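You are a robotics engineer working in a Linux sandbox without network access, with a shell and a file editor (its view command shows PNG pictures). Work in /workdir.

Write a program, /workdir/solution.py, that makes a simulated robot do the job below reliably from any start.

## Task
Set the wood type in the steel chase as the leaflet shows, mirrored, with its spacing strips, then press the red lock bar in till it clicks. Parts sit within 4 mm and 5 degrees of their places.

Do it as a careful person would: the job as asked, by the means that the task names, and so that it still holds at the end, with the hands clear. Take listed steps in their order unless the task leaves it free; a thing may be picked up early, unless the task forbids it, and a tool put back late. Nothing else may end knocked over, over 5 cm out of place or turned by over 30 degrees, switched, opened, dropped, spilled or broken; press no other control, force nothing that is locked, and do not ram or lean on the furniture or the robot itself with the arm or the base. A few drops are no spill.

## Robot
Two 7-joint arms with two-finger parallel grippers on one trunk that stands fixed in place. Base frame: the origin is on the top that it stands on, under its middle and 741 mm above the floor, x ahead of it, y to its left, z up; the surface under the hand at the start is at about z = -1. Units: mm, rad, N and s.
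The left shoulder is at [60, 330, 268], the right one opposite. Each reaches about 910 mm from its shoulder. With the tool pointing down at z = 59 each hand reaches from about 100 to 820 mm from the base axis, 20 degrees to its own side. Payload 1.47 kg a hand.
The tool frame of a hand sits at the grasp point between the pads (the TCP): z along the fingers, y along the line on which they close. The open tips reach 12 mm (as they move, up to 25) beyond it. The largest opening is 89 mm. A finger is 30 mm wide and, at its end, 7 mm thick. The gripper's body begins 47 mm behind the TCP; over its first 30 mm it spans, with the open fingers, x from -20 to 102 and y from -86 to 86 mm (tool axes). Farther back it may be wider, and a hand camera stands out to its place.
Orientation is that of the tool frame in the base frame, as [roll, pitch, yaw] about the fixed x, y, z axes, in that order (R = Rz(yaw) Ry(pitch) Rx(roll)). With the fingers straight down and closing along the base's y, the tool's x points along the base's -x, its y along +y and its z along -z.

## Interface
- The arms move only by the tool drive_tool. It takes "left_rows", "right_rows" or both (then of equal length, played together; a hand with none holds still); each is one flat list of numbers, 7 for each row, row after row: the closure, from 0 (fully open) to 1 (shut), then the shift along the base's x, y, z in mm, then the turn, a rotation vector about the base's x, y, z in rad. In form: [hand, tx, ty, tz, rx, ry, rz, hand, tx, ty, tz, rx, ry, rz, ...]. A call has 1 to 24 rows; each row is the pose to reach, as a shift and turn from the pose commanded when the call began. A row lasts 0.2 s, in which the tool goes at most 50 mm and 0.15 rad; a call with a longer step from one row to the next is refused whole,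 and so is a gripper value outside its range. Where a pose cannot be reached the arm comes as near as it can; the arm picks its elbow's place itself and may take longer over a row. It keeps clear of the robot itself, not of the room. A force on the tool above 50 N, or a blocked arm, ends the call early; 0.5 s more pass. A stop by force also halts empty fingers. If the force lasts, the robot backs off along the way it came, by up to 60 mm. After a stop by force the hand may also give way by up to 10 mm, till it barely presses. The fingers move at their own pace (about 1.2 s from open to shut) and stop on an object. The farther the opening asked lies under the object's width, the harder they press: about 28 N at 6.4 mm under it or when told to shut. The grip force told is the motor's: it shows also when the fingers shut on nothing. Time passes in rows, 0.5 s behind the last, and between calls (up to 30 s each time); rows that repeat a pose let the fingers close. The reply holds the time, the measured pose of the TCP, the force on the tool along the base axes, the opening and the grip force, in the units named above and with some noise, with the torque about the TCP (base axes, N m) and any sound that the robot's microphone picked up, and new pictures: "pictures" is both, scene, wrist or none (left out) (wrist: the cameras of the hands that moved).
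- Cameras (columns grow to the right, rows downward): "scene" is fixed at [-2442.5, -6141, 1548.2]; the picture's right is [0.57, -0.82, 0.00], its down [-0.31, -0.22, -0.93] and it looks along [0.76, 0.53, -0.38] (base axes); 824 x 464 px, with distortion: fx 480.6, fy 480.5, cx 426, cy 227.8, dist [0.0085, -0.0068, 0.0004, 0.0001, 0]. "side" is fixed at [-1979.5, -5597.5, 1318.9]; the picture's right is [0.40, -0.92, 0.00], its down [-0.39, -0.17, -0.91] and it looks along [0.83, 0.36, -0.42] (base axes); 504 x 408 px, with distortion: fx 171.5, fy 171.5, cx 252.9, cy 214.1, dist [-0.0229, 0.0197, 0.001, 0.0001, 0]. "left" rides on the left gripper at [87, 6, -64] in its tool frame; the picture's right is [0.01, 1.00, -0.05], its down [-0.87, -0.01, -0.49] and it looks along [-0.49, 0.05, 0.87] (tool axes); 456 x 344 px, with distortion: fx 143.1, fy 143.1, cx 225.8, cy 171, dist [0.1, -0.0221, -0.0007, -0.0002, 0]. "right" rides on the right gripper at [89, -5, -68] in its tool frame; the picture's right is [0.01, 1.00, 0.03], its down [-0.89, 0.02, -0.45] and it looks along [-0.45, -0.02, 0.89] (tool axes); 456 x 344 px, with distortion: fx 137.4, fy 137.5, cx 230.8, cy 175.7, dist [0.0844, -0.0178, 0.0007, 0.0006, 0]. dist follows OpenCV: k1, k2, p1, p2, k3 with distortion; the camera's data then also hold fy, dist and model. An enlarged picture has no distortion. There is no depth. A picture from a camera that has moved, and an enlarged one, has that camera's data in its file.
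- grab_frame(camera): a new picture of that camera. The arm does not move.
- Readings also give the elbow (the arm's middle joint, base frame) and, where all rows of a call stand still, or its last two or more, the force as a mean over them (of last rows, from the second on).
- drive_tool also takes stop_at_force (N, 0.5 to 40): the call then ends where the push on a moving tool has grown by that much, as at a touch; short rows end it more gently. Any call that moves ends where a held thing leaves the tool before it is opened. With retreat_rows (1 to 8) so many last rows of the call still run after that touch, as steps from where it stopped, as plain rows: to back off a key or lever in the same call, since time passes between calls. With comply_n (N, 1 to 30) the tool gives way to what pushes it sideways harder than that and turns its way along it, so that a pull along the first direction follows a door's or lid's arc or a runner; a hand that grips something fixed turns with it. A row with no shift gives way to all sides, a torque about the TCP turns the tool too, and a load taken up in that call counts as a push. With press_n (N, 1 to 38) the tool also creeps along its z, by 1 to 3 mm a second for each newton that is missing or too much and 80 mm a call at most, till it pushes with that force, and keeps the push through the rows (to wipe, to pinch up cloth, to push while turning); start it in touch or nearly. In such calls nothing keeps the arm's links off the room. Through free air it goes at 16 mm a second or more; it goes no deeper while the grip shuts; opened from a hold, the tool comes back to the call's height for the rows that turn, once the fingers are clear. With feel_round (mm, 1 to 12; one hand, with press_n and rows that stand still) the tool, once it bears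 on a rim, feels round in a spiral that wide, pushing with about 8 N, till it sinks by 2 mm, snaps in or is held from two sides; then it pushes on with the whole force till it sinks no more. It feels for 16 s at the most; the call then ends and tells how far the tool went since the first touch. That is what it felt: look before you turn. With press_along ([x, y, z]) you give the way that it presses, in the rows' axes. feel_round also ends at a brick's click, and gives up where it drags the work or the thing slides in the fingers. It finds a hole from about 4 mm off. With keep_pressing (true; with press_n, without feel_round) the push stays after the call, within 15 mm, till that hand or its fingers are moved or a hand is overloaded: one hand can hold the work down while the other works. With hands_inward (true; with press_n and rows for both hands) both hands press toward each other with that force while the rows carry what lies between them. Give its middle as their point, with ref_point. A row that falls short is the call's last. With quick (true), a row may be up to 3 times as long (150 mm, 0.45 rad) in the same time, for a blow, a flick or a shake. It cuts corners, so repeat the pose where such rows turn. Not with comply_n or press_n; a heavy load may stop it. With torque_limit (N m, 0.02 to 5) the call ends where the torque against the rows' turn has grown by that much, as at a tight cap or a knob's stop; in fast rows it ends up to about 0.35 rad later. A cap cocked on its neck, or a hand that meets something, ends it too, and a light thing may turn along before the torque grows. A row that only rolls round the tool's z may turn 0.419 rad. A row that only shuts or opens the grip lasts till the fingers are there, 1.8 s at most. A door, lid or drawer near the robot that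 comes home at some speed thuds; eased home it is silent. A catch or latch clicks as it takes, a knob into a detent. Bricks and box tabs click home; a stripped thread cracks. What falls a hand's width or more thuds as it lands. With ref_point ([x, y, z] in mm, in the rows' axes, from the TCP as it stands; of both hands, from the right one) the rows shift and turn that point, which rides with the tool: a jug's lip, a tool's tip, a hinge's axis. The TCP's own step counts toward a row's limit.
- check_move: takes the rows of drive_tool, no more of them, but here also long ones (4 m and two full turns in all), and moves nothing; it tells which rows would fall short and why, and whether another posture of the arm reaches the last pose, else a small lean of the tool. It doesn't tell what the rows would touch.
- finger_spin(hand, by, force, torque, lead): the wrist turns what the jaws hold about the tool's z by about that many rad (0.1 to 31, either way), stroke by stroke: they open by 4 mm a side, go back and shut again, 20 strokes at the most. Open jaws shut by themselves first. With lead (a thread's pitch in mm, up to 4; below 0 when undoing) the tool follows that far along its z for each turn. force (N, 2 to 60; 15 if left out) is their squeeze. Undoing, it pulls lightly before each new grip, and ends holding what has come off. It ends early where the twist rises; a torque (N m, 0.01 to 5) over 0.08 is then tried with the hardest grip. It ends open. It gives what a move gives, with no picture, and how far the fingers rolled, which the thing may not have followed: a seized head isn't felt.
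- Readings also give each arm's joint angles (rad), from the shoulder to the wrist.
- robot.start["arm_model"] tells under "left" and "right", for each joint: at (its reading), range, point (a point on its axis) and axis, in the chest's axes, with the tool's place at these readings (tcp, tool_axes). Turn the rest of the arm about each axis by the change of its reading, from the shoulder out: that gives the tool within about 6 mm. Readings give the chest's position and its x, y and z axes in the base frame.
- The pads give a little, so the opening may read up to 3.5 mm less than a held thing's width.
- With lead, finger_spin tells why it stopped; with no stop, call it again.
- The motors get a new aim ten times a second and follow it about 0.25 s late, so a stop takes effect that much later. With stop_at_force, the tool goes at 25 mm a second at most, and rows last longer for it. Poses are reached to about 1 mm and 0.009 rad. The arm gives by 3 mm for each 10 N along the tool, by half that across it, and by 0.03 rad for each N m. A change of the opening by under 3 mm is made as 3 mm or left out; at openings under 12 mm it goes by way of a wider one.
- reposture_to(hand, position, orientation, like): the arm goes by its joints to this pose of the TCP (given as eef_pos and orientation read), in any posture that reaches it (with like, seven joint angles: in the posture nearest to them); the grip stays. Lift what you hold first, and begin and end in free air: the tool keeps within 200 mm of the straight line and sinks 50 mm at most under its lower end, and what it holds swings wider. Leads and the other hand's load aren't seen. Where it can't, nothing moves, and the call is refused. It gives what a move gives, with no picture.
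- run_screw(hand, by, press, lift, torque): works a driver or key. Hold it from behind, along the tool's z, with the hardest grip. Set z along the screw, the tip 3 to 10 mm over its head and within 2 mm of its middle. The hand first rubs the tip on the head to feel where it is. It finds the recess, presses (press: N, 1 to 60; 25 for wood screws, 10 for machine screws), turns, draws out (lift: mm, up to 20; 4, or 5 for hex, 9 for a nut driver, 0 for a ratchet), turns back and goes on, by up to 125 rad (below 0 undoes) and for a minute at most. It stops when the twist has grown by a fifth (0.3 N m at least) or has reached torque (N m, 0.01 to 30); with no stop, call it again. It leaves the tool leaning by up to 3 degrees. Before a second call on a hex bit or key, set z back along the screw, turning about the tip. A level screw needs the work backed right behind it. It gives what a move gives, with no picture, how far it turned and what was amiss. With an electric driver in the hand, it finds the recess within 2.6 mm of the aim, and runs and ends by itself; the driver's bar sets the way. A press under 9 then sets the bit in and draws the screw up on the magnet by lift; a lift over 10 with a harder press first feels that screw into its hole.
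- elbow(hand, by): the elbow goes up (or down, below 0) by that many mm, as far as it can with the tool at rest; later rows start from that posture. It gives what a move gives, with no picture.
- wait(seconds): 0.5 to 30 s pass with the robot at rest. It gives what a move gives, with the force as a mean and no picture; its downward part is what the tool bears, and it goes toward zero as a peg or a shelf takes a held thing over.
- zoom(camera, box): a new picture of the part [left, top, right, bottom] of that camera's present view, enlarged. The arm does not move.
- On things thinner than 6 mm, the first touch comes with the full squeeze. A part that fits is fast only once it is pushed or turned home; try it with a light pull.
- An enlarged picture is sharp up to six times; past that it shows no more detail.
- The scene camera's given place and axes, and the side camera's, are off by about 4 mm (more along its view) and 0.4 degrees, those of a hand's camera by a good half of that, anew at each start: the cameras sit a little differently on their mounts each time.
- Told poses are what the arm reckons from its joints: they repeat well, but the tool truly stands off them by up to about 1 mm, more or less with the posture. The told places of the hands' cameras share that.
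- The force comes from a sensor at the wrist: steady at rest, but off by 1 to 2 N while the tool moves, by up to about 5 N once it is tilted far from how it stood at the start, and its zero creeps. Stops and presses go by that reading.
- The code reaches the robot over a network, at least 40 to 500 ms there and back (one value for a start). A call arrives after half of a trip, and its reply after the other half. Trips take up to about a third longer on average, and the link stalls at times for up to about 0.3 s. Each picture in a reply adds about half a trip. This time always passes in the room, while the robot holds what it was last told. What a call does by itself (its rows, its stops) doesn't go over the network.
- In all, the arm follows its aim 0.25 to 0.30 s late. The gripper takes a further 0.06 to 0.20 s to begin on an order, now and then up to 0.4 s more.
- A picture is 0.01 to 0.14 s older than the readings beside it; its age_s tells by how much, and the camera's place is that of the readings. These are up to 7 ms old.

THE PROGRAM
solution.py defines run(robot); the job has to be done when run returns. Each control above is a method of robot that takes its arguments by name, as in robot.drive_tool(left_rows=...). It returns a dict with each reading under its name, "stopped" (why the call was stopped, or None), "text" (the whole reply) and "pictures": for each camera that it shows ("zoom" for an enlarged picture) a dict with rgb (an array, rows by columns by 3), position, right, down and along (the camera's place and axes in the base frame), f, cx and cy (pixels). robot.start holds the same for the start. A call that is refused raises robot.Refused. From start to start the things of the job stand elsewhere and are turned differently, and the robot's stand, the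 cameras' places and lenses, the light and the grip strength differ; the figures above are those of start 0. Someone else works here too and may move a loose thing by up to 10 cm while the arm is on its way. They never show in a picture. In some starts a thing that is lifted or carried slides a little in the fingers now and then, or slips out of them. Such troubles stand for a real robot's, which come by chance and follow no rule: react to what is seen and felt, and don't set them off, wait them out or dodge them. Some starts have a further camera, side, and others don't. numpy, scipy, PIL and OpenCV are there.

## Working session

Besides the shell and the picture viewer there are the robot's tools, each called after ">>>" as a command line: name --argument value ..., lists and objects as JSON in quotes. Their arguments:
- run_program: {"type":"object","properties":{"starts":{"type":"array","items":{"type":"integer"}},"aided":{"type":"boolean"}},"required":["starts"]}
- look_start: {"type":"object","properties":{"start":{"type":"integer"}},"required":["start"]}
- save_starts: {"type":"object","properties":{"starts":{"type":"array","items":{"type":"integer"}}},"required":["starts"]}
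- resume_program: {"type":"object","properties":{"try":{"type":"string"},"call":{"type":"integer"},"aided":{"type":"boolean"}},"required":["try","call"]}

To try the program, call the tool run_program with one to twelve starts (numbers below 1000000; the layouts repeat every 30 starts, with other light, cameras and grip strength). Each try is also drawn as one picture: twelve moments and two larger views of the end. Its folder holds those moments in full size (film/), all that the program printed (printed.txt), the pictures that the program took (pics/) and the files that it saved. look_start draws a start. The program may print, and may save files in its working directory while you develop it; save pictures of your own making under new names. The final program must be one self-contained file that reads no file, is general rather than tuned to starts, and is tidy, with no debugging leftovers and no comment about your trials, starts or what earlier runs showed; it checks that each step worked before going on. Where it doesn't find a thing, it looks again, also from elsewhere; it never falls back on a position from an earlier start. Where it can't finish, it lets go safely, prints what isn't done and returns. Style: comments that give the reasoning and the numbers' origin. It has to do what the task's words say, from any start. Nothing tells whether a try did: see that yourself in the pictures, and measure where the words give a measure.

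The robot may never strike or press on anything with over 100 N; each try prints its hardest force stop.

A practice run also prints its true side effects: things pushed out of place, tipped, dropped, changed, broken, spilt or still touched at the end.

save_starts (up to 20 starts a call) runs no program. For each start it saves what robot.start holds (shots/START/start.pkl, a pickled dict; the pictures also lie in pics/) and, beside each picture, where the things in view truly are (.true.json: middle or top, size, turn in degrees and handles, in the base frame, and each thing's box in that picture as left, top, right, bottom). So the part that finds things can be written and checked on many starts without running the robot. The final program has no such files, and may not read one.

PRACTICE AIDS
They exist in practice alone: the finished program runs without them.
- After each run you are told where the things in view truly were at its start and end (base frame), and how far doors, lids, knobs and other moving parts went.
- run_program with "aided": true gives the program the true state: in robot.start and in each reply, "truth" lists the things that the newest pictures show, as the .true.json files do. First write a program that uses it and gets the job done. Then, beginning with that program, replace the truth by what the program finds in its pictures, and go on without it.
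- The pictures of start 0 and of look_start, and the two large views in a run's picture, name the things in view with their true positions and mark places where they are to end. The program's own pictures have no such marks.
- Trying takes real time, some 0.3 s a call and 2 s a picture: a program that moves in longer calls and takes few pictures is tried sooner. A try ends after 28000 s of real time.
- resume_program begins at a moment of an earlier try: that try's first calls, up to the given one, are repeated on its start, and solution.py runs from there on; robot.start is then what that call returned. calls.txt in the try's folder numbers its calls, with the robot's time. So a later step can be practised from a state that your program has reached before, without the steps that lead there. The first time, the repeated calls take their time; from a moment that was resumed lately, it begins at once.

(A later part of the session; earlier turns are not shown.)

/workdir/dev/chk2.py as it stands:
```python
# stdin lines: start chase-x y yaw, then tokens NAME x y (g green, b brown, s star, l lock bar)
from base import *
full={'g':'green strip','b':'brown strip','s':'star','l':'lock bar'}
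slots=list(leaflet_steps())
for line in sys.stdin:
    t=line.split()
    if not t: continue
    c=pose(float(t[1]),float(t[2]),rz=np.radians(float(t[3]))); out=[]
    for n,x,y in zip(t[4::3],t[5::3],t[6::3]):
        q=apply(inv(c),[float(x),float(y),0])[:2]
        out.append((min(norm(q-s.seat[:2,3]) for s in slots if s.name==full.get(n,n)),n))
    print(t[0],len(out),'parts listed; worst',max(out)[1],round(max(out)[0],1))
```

View /workdir/view/ends3.png

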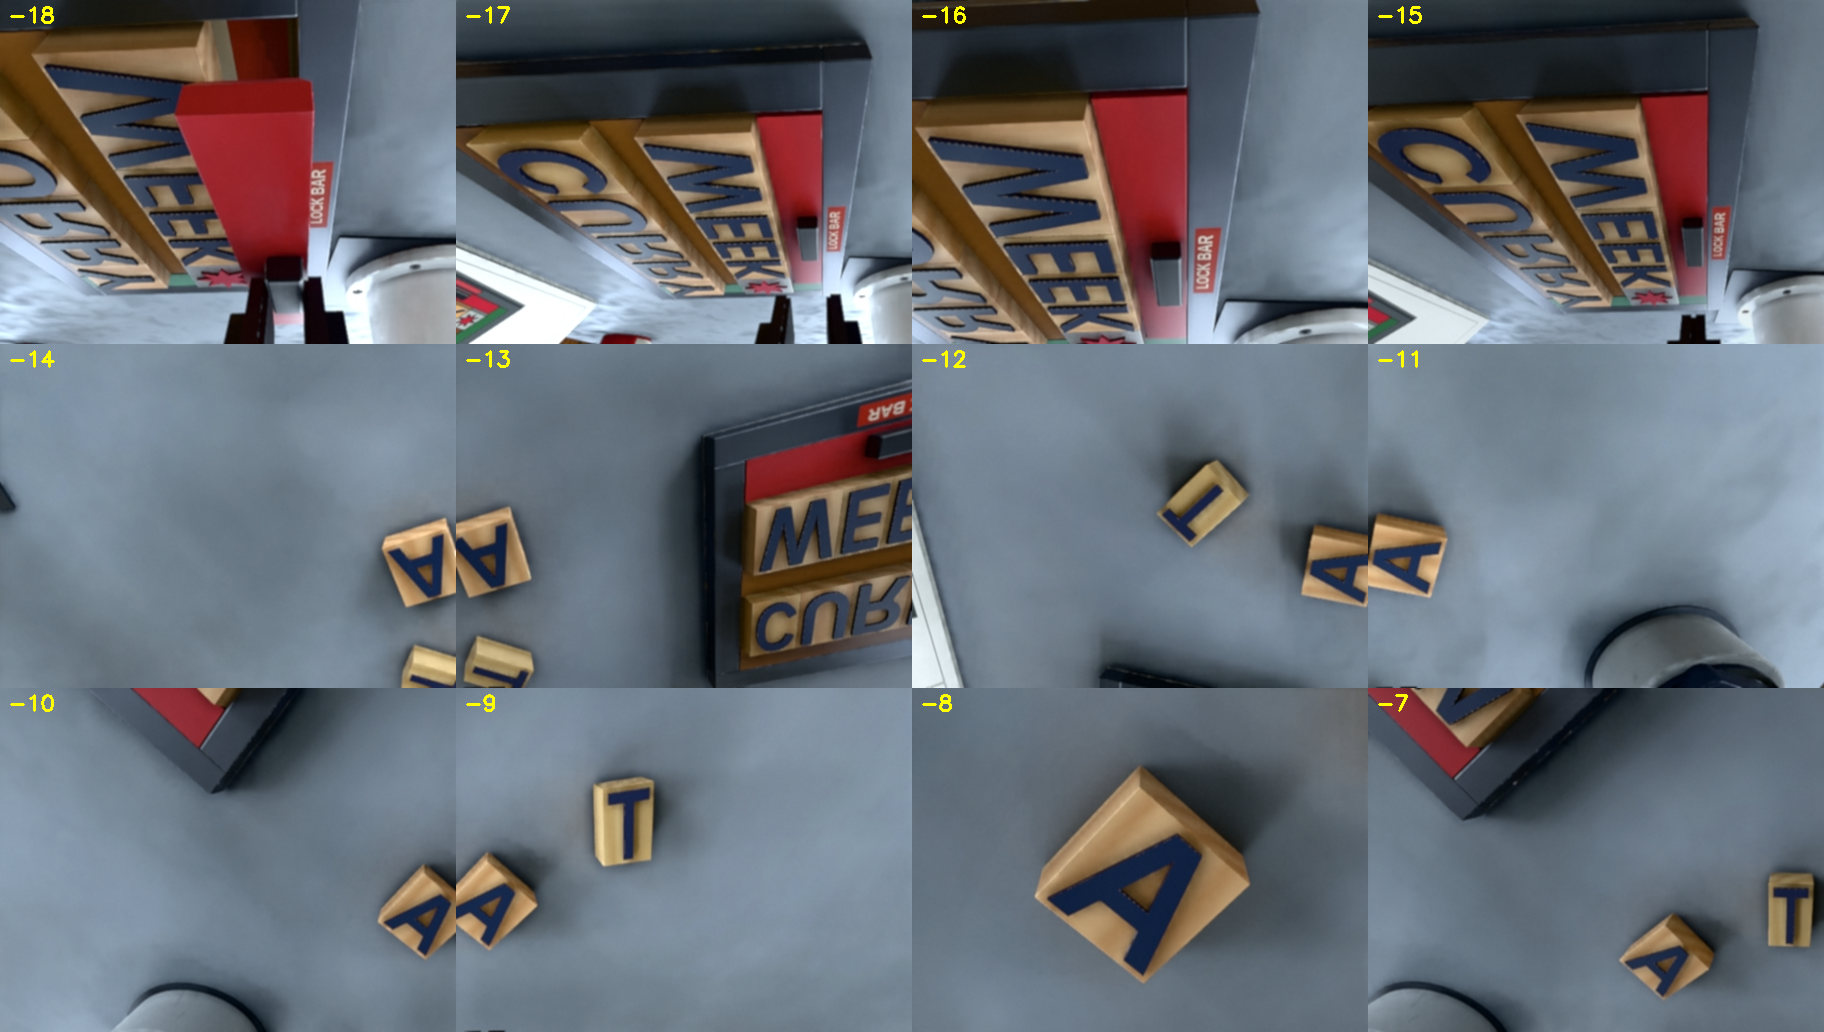

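```bash
cd /workdir; cmp solution.py dev/final_candidate3.py && echo same
```

```text
same
```

>>> run_program --starts '[4581,4612,4643,4674,4705,4736,4767,4798,4829,4832]'

```text
start 4581: the program ran to its end; ended at 1052 s after 614 calls; force stops 0; side effects: none; picture: runs/053_start4581/film.png
truly, at the start (base frame, mm): steel chase middle [238.0, 219.0, 7.0], turned -170.0 degrees; green spacing strip middle [84.0, 490.0, 5.0], turned 22.0 degrees; brown spacing strip middle [236.0, -125.0, 5.0], turned -1.0 degrees; brown spacing strip middle [210.0, 669.0, 5.0], turned 45.0 degrees; wood letter c middle [184.0, 419.0, 11.0], turned -137.0 degrees; wood letter u middle [370.0, 86.0, 11.0], turned 31.0 degrees; wood letter r middle [-19.0, 737.0, 11.0], turned 180.0 degrees; wood letter r middle [310.0, 381.0, 11.0], turned -32.0 degrees; wood letter y middle [49.0, 658.0, 11.0], turned 57.0 degrees; wood letter w middle [510.0, -197.0, 11.0], turned -64.0 degrees; wood letter e middle [444.0, 2.0, 11.0], turned -154.0 degrees; wood letter e middle [72.0, 147.0, 11.0], turned 153.0 degrees; wood letter k middle [354.0, 501.0, 11.0], turned 23.0 degrees; star block middle [240.0, 477.0, 11.0], turned 119.0 degrees; lock bar middle [361.0, -161.0, 10.0], turned 31.0 degrees; leaflet middle [538.0, 291.0, 132.0], turned -76.0 degrees
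truly, at the end (base frame, mm): steel chase middle [238.0, 219.0, 7.0], turned -170.0 degrees; green spacing strip middle [317.0, 232.0, 9.0], turned -170.0 degrees; brown spacing strip middle [239.0, 154.0, 9.0], turned -170.0 degrees; brown spacing strip middle [229.0, 215.0, 9.0], turned 10.0 degrees; wood letter c middle [169.0, 173.0, 15.0], turned -170.0 degrees; wood letter u middle [198.0, 178.0, 15.0], turned -170.0 degrees; wood letter r middle [229.0, 183.0, 15.0], turned -170.0 degrees; wood letter r middle [261.0, 189.0, 15.0], turned -170.0 degrees; wood letter y middle [294.0, 194.0, 15.0], turned -170.0 degrees; wood letter w middle [168.0, 236.0, 15.0], turned -171.0 degrees; wood letter e middle [201.0, 242.0, 15.0], turned -171.0 degrees; wood letter e middle [225.0, 245.0, 15.0], turned -170.0 degrees; wood letter k middle [254.0, 250.0, 15.0], turned -171.0 degrees; star block middle [286.0, 256.0, 15.0], turned -170.0 degrees; lock bar middle [218.0, 279.0, 14.0], turned -170.0 degrees
Trying again: the R had to be looked for.
The forme is set, and the lock bar has clicked.

start 4612: the program ran to its end; ended at 1029 s after 559 calls; force stops 0; side effects: none; picture: runs/053_start4612/film.png
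truly, at the start (base frame, mm): steel chase middle [334.0, 178.0, 4.0], turned -83.0 degrees; green spacing strip middle [415.0, -32.0, 2.0], turned -156.0 degrees; brown spacing strip middle [428.0, 414.0, 2.0], turned 92.0 degrees; brown spacing strip middle [337.0, 634.0, 2.0], turned 109.0 degrees; wood letter c middle [217.0, -122.0, 8.0], turned -94.0 degrees; wood letter u middle [164.0, -195.0, 8.0], turned 73.0 degrees; wood letter r middle [143.0, 277.0, 8.0], turned -72.0 degrees; wood letter r middle [30.0, 431.0, 8.0], turned -169.0 degrees; wood letter y middle [173.0, 173.0, 8.0], turned -29.0 degrees; wood letter w middle [210.0, 492.0, 8.0], turned 42.0 degrees; wood letter e middle [322.0, 479.0, 8.0], turned -145.0 degrees; wood letter e middle [241.0, 387.0, 8.0], turned -129.0 degrees; wood letter k middle [185.0, -46.0, 8.0], turned 111.0 degrees; star block middle [304.0, 329.0, 8.0], turned 162.0 degrees; lock bar middle [463.0, -312.0, 6.0], turned 36.0 degrees; wood letter a middle [325.0, 11.0, 8.0], turned -115.0 degrees
truly, at the end (base frame, mm): steel chase middle [334.0, 178.0, 4.0], turned -83.0 degrees; green spacing strip middle [325.0, 258.0, 6.0], turned -83.0 degrees; brown spacing strip middle [399.0, 176.0, 6.0], turned -83.0 degrees; brown spacing strip middle [338.0, 169.0, 6.0], turned -83.0 degrees; wood letter c middle [376.0, 107.0, 12.0], turned -83.0 degrees; wood letter u middle [373.0, 137.0, 12.0], turned -83.0 degrees; wood letter r middle [365.0, 200.0, 12.0], turned -83.0 degrees; wood letter r middle [369.0, 168.0, 12.0], turned -83.0 degrees; wood letter y middle [361.0, 234.0, 12.0], turned -83.0 degrees; wood letter w middle [314.0, 108.0, 12.0], turned -83.0 degrees; wood letter e middle [309.0, 143.0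, 12.0], turned -83.0 degrees; wood letter e middle [307.0, 167.0, 12.0], turned -83.0 degrees; wood letter k middle [303.0, 196.0, 12.0], turned -83.0 degrees; star block middle [299.0, 229.0, 12.0], turned -83.0 degrees; lock bar middle [273.0, 161.0, 11.0], turned -83.0 degrees
Trying again: the green strip slipped out of the fingers.
Trying again: the K slipped out of the fingers.
Trying again: the K slipped out of the fingers.
Trying again: the W slipped out of the fingers.
The forme is set, and the lock bar has clicked.

start 4643: the program ran to its end; ended at 752 s after 434 calls; force stops 0; side effects: none; picture: runs/053_start4643/film.png
truly, at the start (base frame, mm): steel chase middle [350.0, -210.0, -1.0], turned 6.0 degrees; green spacing strip middle [423.0, 162.0, -3.0], turned 124.0 degrees; brown spacing strip middle [252.0, 24.0, -3.0], turned -69.0 degrees; brown spacing strip middle [162.0, -499.0, -3.0], turned -77.0 degrees; wood letter c middle [629.0, -471.0, 3.0], turned -11.0 degrees; wood letter u middle [298.0, 47.0, 3.0], turned -71.0 degrees; wood letter r middle [102.0, 168.0, 3.0], turned -41.0 degrees; wood letter r middle [307.0, 319.0, 3.0], turned 39.0 degrees; wood letter y middle [414.0, -527.0, 3.0], turned -133.0 degrees; wood letter w middle [438.0, -11.0, 3.0], turned 6.0 degrees; wood letter e middle [419.0, -354.0, 3.0], turned 96.0 degrees; wood letter e middle [459.0, -458.0, 3.0], turned -63.0 degrees; wood letter k middle [152.0, -24.0, 3.0], turned 35.0 degrees; star block middle [372.0, 4.0, 3.0], turned 86.0 degrees; lock bar middle [330.0, -695.0, 2.0], turned 172.0 degrees; wood letter a middle [320.0, -400.0, 3.0], turned -68.0 degrees
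truly, at the end (base frame, mm): steel chase middle [350.0, -210.0, -1.0], turned 6.0 degrees; green spacing strip middle [271.0, -218.0, 1.0], turned -174.0 degrees; brown spacing strip middle [354.0, -145.0, 1.0], turned -174.0 degrees; brown spacing strip middle [360.0, -206.0, 1.0], turned -174.0 degrees; wood letter c middle [422.0, -169.0, 7.0], turned 6.0 degrees; wood letter u middle [392.0, -172.0, 7.0], turned 6.0 degrees; wood letter r middle [329.0, -178.0, 7.0], turned 6.0 degrees; wood letter r middle [361.0, -175.0, 7.0], turned 6.0 degrees; wood letter y middle [296.0, -182.0, 7.0], turned 6.0 degrees; wood letter w middle [419.0, -232.0, 7.0], turned 6.0 degrees; wood letter e middle [361.0, -237.0, 7.0], turned 6.0 degrees; wood letter e middle [385.0, -235.0, 7.0], turned 6.0 degrees; wood letter k middle [333.0, -240.0, 7.0], turned 6.0 degrees; star block middle [300.0, -244.0, 7.0], turned 6.0 degrees; lock bar middle [367.0, -271.0, 6.0], turned 6.0 degrees
Trying again: the fingers did not get down to the brown strip.
The forme is set, and the lock bar has clicked.

start 4674: the program ran to its end; ended at 931 s after 493 calls; force stops 0; side effects: none; picture: runs/053_start4674/film.png
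truly, at the start (base frame, mm): steel chase middle [353.0, -135.0, 7.0], turned -95.0 degrees; green spacing strip middle [479.0, -377.0, 5.0], turned 154.0 degrees; brown spacing strip middle [302.0, 44.0, 5.0], turned 18.0 degrees; brown spacing strip middle [309.0, 361.0, 5.0], turned 77.0 degrees; wood letter c middle [213.0, -424.0, 11.0], turned 46.0 degrees; wood letter u middle [409.0, 276.0, 11.0], turned -85.0 degrees; wood letter r middle [193.0, -360.0, 11.0], turned -132.0 degrees; wood letter r middle [362.0, -558.0, 11.0], turned -173.0 degrees; wood letter y middle [141.0, -150.0, 11.0], turned 120.0 degrees; wood letter w middle [155.0, -233.0, 11.0], turned -16.0 degrees; wood letter e middle [462.0, -596.0, 11.0], turned 82.0 degrees; wood letter k middle [481.0, 35.0, 11.0], turned 35.0 degrees; star block middle [472.0, 138.0, 11.0], turned 57.0 degrees; lock bar middle [224.0, -631.0, 10.0], turned -10.0 degrees; red poster ink tin middle [586.0, 242.0, 29.0], turned -124.0 degrees; leaflet middle [662.0, -170.0, 132.0], turned -88.0 degrees
truly, at the end (base frame, mm): steel chase middle [353.0, -135.0, 7.0], turned -95.0 degrees; green spacing strip middle [360.0, -56.0, 9.0], turned -95.0 degrees; brown spacing strip middle [417.0, -151.0, 9.0], turned -95.0 degrees; brown spacing strip middle [355.0, -146.0, 9.0], turned -95.0 degrees; wood letter c middle [380.0, -214.0, 15.0], turned -95.0 degrees; wood letter u middle [383.0, -183.0, 15.0], turned -95.0 degrees; wood letter r middle [388.0, -120.0, 15.0], turned -95.0 degrees; wood letter r middle [385.0, -152.0, 15.0], turned -95.0 degrees; wood letter y middle [391.0, -86.0, 15.0], turned -95.0 degrees; wood letter w middle [319.0, -199.0, 15.0], turned -95.0 degrees; wood letter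 e middle [324.0, -141.0, 15.0], turned -95.0 degrees; wood letter e middle [322.0, -165.0, 15.0], turned -95.0 degrees; wood letter k middle [326.0, -112.0, 15.0], turned -95.0 degrees; star block middle [329.0, -79.0, 15.0], turned -95.0 degrees; lock bar middle [290.0, -140.0, 14.0], turned -95.0 degrees
Trying again: the R had to be looked for.
Trying again: the lock bar slipped out of the fingers.
The forme is set, and the lock bar has clicked.

start 4705: the simulator could not run this start; take another

start 4736: the simulator could not run this start; take another

start 4767: the program ran to its end; ended at 840 s after 458 calls; force stops 0; side effects: none; picture: runs/053_start4767/film.png
truly, at the start (base frame, mm): steel chase middle [372.0, 75.0, -1.0], turned 88.0 degrees; green spacing strip middle [498.0, 345.0, -3.0], turned 103.0 degrees; brown spacing strip middle [340.0, 470.0, -3.0], turned 155.0 degrees; brown spacing strip middle [462.0, -227.0, -3.0], turned -118.0 degrees; wood letter c middle [134.0, -14.0, 3.0], turned -113.0 degrees; wood letter u middle [340.0, 562.0, 3.0], turned 16.0 degrees; wood letter r middle [63.0, -62.0, 3.0], turned -10.0 degrees; wood letter r middle [179.0, -360.0, 3.0], turned 69.0 degrees; wood letter y middle [317.0, 252.0, 3.0], turned -81.0 degrees; wood letter w middle [369.0, -106.0, 3.0], turned 126.0 degrees; wood letter e middle [199.0, 170.0, 3.0], turned -9.0 degrees; wood letter e middle [245.0, 351.0, 3.0], turned 132.0 degrees; wood letter k middle [307.0, -339.0, 3.0], turned 5.0 degrees; star block middle [174.0, 55.0, 3.0], turned 70.0 degrees; lock bar middle [419.0, -424.0, 2.0], turned 43.0 degrees; leaflet middle [620.0, 33.0, 124.0], turned -89.0 degrees
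truly, at the end (base frame, mm): steel chase middle [372.0, 75.0, -1.0], turned 88.0 degrees; green spacing strip middle [369.0, -5.0, 1.0], turned 88.0 degrees; brown spacing strip middle [370.0, 84.0, 1.0], turned 88.0 degrees; brown spacing strip middle [308.0, 86.0, 1.0], turned 88.0 degrees; wood letter c middle [341.0, 151.0, 7.0], turned 88.0 degrees; wood letter u middle [340.0, 121.0, 7.0], turned 88.0 degrees; wood letter r middle [338.0, 58.0, 7.0], turned 88.0 degrees; wood letter r middle [339.0, 90.0, 7.0], turned 88.0 degrees; wood letter y middle [337.0, 24.0, 7.0], turned 88.0 degrees; wood letter w middle [403.0, 140.0, 7.0], turned 88.0 degrees; wood letter e middle [401.0, 82.0, 7.0], turned 88.0 degrees; wood letter e middle [401.0, 107.0, 7.0], turned 88.0 degrees; wood letter k middle [400.0, 53.0, 7.0], turned 89.0 degrees; star block middle [399.0, 20.0, 7.0], turned -92.0 degrees; lock bar middle [435.0, 83.0, 6.0], turned 88.0 degrees
Trying again: the star had to be looked for.
The forme is set, and the lock bar has clicked.

start 4798: the program ran to its end; ended at 916 s after 448 calls; force stops 0; side effects: none; picture: runs/053_start4798/film.png
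truly, at the start (base frame, mm): steel chase middle [331.0, 104.0, 5.0], turned -102.0 degrees; green spacing strip middle [281.0, 302.0, 3.0], turned 73.0 degrees; brown spacing strip middle [387.0, -144.0, 3.0], turned -113.0 degrees; brown spacing strip middle [377.0, 598.0, 3.0], turned -91.0 degrees; wood letter c middle [280.0, 365.0, 8.0], turned 153.0 degrees; wood letter u middle [123.0, -11.0, 8.0], turned 37.0 degrees; wood letter r middle [453.0, -159.0, 8.0], turned 140.0 degrees; wood letter r middle [121.0, 135.0, 8.0], turned -89.0 degrees; wood letter y middle [396.0, 268.0, 8.0], turned -116.0 degrees; wood letter w middle [470.0, 277.0, 8.0], turned 74.0 degrees; wood letter e middle [505.0, -190.0, 8.0], turned 53.0 degrees; wood letter e middle [495.0, 376.0, 8.0], turned -74.0 degrees; wood letter k middle [484.0, 18.0, 8.0], turned -85.0 degrees; star block middle [156.0, 427.0, 8.0], turned -72.0 degrees; lock bar middle [387.0, -362.0, 7.0], turned -17.0 degrees; leaflet middle [658.0, 118.0, 129.0], turned -96.0 degrees
truly, at the end (base frame, mm): steel chase middle [331.0, 104.0, 5.0], turned -102.0 degrees; green spacing strip middle [347.0, 183.0, 7.0], turned -102.0 degrees; brown spacing strip middle [392.0, 82.0, 7.0], turned -102.0 degrees; brown spacing strip middle [332.0, 94.0, 7.0], turned 78.0 degrees; wood letter c middle [349.0, 24.0, 12.0], turned -102.0 degrees; wood letter u middle [355.0, 53.0, 12.0], turned -102.0 degrees; wood letter r middle [361.0, 84.0, 12.0], turned -102.0 degrees; wood letter r middle [368.0, 115.0, 12.0], turned -102.0 degrees; wood letter y middle [374.0, 148.0, 12.0], turned -102.0 degrees; wood letter w middle [290.0, 44.0, 12.0], turned -102.0 degrees; wood letter e middle [297.0, 78.0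, 12.0], turned -102.0 degrees; wood letter e middle [302.0, 102.0, 12.0], turned -102.0 degrees; wood letter k middle [307.0, 130.0, 12.0], turned -102.0 degrees; star block middle [314.0, 163.0, 12.0], turned -102.0 degrees; lock bar middle [268.0, 107.0, 12.0], turned -102.0 degrees
Trying again: the brown strip had to be looked for.
Trying again: the star slipped out of the fingers.
The forme is set, and the lock bar has clicked.

start 4829: the program ran to its end; ended at 856 s after 469 calls; force stops 0; side effects: none; picture: runs/053_start4829/film.png
truly, at the start (base frame, mm): steel chase middle [358.0, 147.0, 6.0], turned -13.0 degrees; green spacing strip middle [425.0, 382.0, 4.0], turned -177.0 degrees; brown spacing strip middle [428.0, -89.0, 4.0], turned -96.0 degrees; brown spacing strip middle [257.0, 562.0, 4.0], turned 114.0 degrees; wood letter c middle [340.0, 410.0, 10.0], turned 127.0 degrees; wood letter u middle [496.0, 542.0, 10.0], turned 39.0 degrees; wood letter r middle [344.0, -147.0, 10.0], turned 10.0 degrees; wood letter r middle [232.0, -96.0, 10.0], turned 156.0 degrees; wood letter y middle [141.0, 10.0, 10.0], turned 179.0 degrees; wood letter w middle [281.0, 318.0, 10.0], turned 93.0 degrees; wood letter e middle [316.0, 637.0, 10.0], turned 122.0 degrees; wood letter e middle [379.0, 304.0, 10.0], turned -173.0 degrees; wood letter k middle [529.0, -97.0, 10.0], turned -162.0 degrees; star block middle [346.0, 507.0, 10.0], turned 177.0 degrees; lock bar middle [208.0, -248.0, 9.0], turned 2.0 degrees; leaflet middle [632.0, 179.0, 131.0], turned -85.0 degrees
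truly, at the end (base frame, mm): steel chase middle [358.0, 147.0, 6.0], turned -13.0 degrees; green spacing strip middle [280.0, 165.0, 8.0], turned 167.0 degrees; brown spacing strip middle [381.0, 208.0, 8.0], turned 167.0 degrees; brown spacing strip middle [368.0, 148.0, 8.0], turned -13.0 degrees; wood letter c middle [439.0, 164.0, 14.0], turned -13.0 degrees; wood letter u middle [409.0, 170.0, 14.0], turned -13.0 degrees; wood letter r middle [379.0, 177.0, 14.0], turned -13.0 degrees; wood letter r middle [348.0, 184.0, 14.0], turned -13.0 degrees; wood letter y middle [315.0, 191.0, 14.0], turned -13.0 degrees; wood letter w middle [417.0, 105.0, 14.0], turned -13.0 degrees; wood letter e middle [383.0, 112.0, 14.0], turned -13.0 degrees; wood letter e middle [360.0, 118.0, 14.0], turned -13.0 degrees; wood letter k middle [331.0, 124.0, 14.0], turned -13.0 degrees; star block middle [299.0, 131.0, 14.0], turned -13.0 degrees; lock bar middle [354.0, 84.0, 13.0], turned -12.0 degrees
Trying again: the C had to be looked for.
The forme is set, and the lock bar has clicked.

start 4832: the program ran to its end; ended at 1216 s after 567 calls; force stops 0; side effects: none; picture: runs/053_start4832/film.png
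truly, at the start (base frame, mm): steel chase middle [269.0, 271.0, 5.0], turned -92.0 degrees; green spacing strip middle [489.0, -42.0, 3.0], turned -23.0 degrees; brown spacing strip middle [340.0, 687.0, 3.0], turned -3.0 degrees; brown spacing strip middle [336.0, 441.0, 3.0], turned -1.0 degrees; wood letter c middle [82.0, 446.0, 8.0], turned 172.0 degrees; wood letter u middle [84.0, 117.0, 8.0], turned 111.0 degrees; wood letter r middle [495.0, -192.0, 8.0], turned 96.0 degrees; wood letter r middle [337.0, 41.0, 8.0], turned 108.0 degrees; wood letter y middle [342.0, 513.0, 8.0], turned 77.0 degrees; wood letter w middle [147.0, 503.0, 8.0], turned 9.0 degrees; wood letter e middle [282.0, -54.0, 8.0], turned -90.0 degrees; wood letter e middle [430.0, 91.0, 8.0], turned 18.0 degrees; wood letter k middle [228.0, 523.0, 8.0], turned 73.0 degrees; star block middle [122.0, 687.0, 8.0], turned -168.0 degrees; lock bar middle [338.0, -178.0, 7.0], turned 58.0 degrees; wood letter t middle [385.0, -40.0, 8.0], turned -105.0 degrees
truly, at the end (base frame, mm): steel chase middle [269.0, 271.0, 5.0], turned -92.0 degrees; green spacing strip middle [272.0, 351.0, 7.0], turned -92.0 degrees; brown spacing strip middle [271.0, 260.0, 7.0], turned 88.0 degrees; brown spacing strip middle [333.0, 259.0, 7.0], turned 88.0 degrees; wood letter c middle [300.0, 196.0, 12.0], turned -92.0 degrees; wood letter u middle [301.0, 225.0, 12.0], turned -92.0 degrees; wood letter r middle [302.0, 256.0, 12.0], turned -92.0 degrees; wood letter r middle [303.0, 288.0, 12.0], turned -92.0 degrees; wood letter y middle [304.0, 322.0, 12.0], turned -92.0 degrees; wood letter w middle [238.0, 206.0, 12.0], turned -92.0 degrees; wood letter e middle [240.0, 240.0, 12.0], turned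 -92.0 degrees; wood letter e middle [240.0, 264.0, 12.0], turned -92.0 degrees; wood letter k middle [241.0, 293.0, 12.0], turned -92.0 degrees; star block middle [242.0, 326.0, 12.0], turned -92.0 degrees; lock bar middle [206.0, 263.0, 11.0], turned -92.0 degrees
The forme is set, and the lock bar has clicked.
```

```bash
cd /workdir; for r in runs/052_* runs/053_*; do [ -f $r/solution.py ] && (cmp -s solution.py $r/solution.py || echo "differs $r"); done; echo "slips:"; grep -c "slipped out" runs/05[23]_*/printed.txt | awk -F: '{n+=$2; t+=($2>0)} END {print n, "in", t, "tries"}'; grep -l "has clicked" runs/05[23]_*/printed.txt | wc -l; cd dev; python chk2.py <<'EOF'
4581 238 219 -170 g 317 232 b 239 154 b 229 215 C 169 173 U 198 178 R 229 183 R 261 189 Y 294 194 W 168 236 E 201 242 E 225 245 K 254 250 s 286 256 l 218 279
4612 334 178 -83 g 325 258 b 399 176 b 338 169 C 376 107 U 373 137 R 365 200 R 369 168 Y 361 234 W 314 108 E 309 143 E 307 167 K 303 196 s 299 229 l 273 161
4643 350 -210 6 g 271 -218 b 354 -145 b 360 -206 C 422 -169 U 392 -172 R 329 -178 R 361 -175 Y 296 -182 W 419 -232 E 361 -237 E 385 -235 K 333 -240 s 300 -244 l 367 -271
4674 353 -135 -95 g 360 -56 b 417 -151 b 355 -146 C 380 -214 U 383 -183 R 388 -120 R 385 -152 Y 391 -86 W 319 -199 E 324 -141 E 322 -165 K 326 -112 s 329 -79 l 290 -140
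4767 372 75 88 g 369 -5 b 370 84 b 308 86 C 341 151 U 340 121 R 338 58 R 339 90 Y 337 24 W 403 140 E 401 82 E 401 107 K 400 53 s 399 20 l 435 83
4798 331 104 -102 g 347 183 b 392 82 b 332 94 C 349 24 U 355 53 R 361 84 R 368 115 Y 374 148 W 290 44 E 297 78 E 302 102 K 307 130 s 314 163 l 268 107
4829 358 147 -13 g 280 165 b 381 208 b 368 148 C 439 164 U 409 170 R 379 177 R 348 184 Y 315 191 W 417 105 E 383 112 E 360 118 K 331 124 s 299 131 l 354 84
4832 269 271 -92 g 272 351 b 271 260 b 333 259 C 300 196 U 301 225 R 302 256 R 303 288 Y 304 322 W 238 206 E 240 240 E 240 264 K 241 293 s 242 326 l 206 263
EOF
```

```text
slips:
14 in 9 tries
18
4581 14 parts listed; worst C 2.1
4612 14 parts listed; worst C 1.9
4643 14 parts listed; worst C 2.0
4674 14 parts listed; worst C 2.4
4767 14 parts listed; worst l 1.7
4798 14 parts listed; worst b 1.4
4829 14 parts listed; worst b 1.4
4832 14 parts listed; worst l 1.7
```

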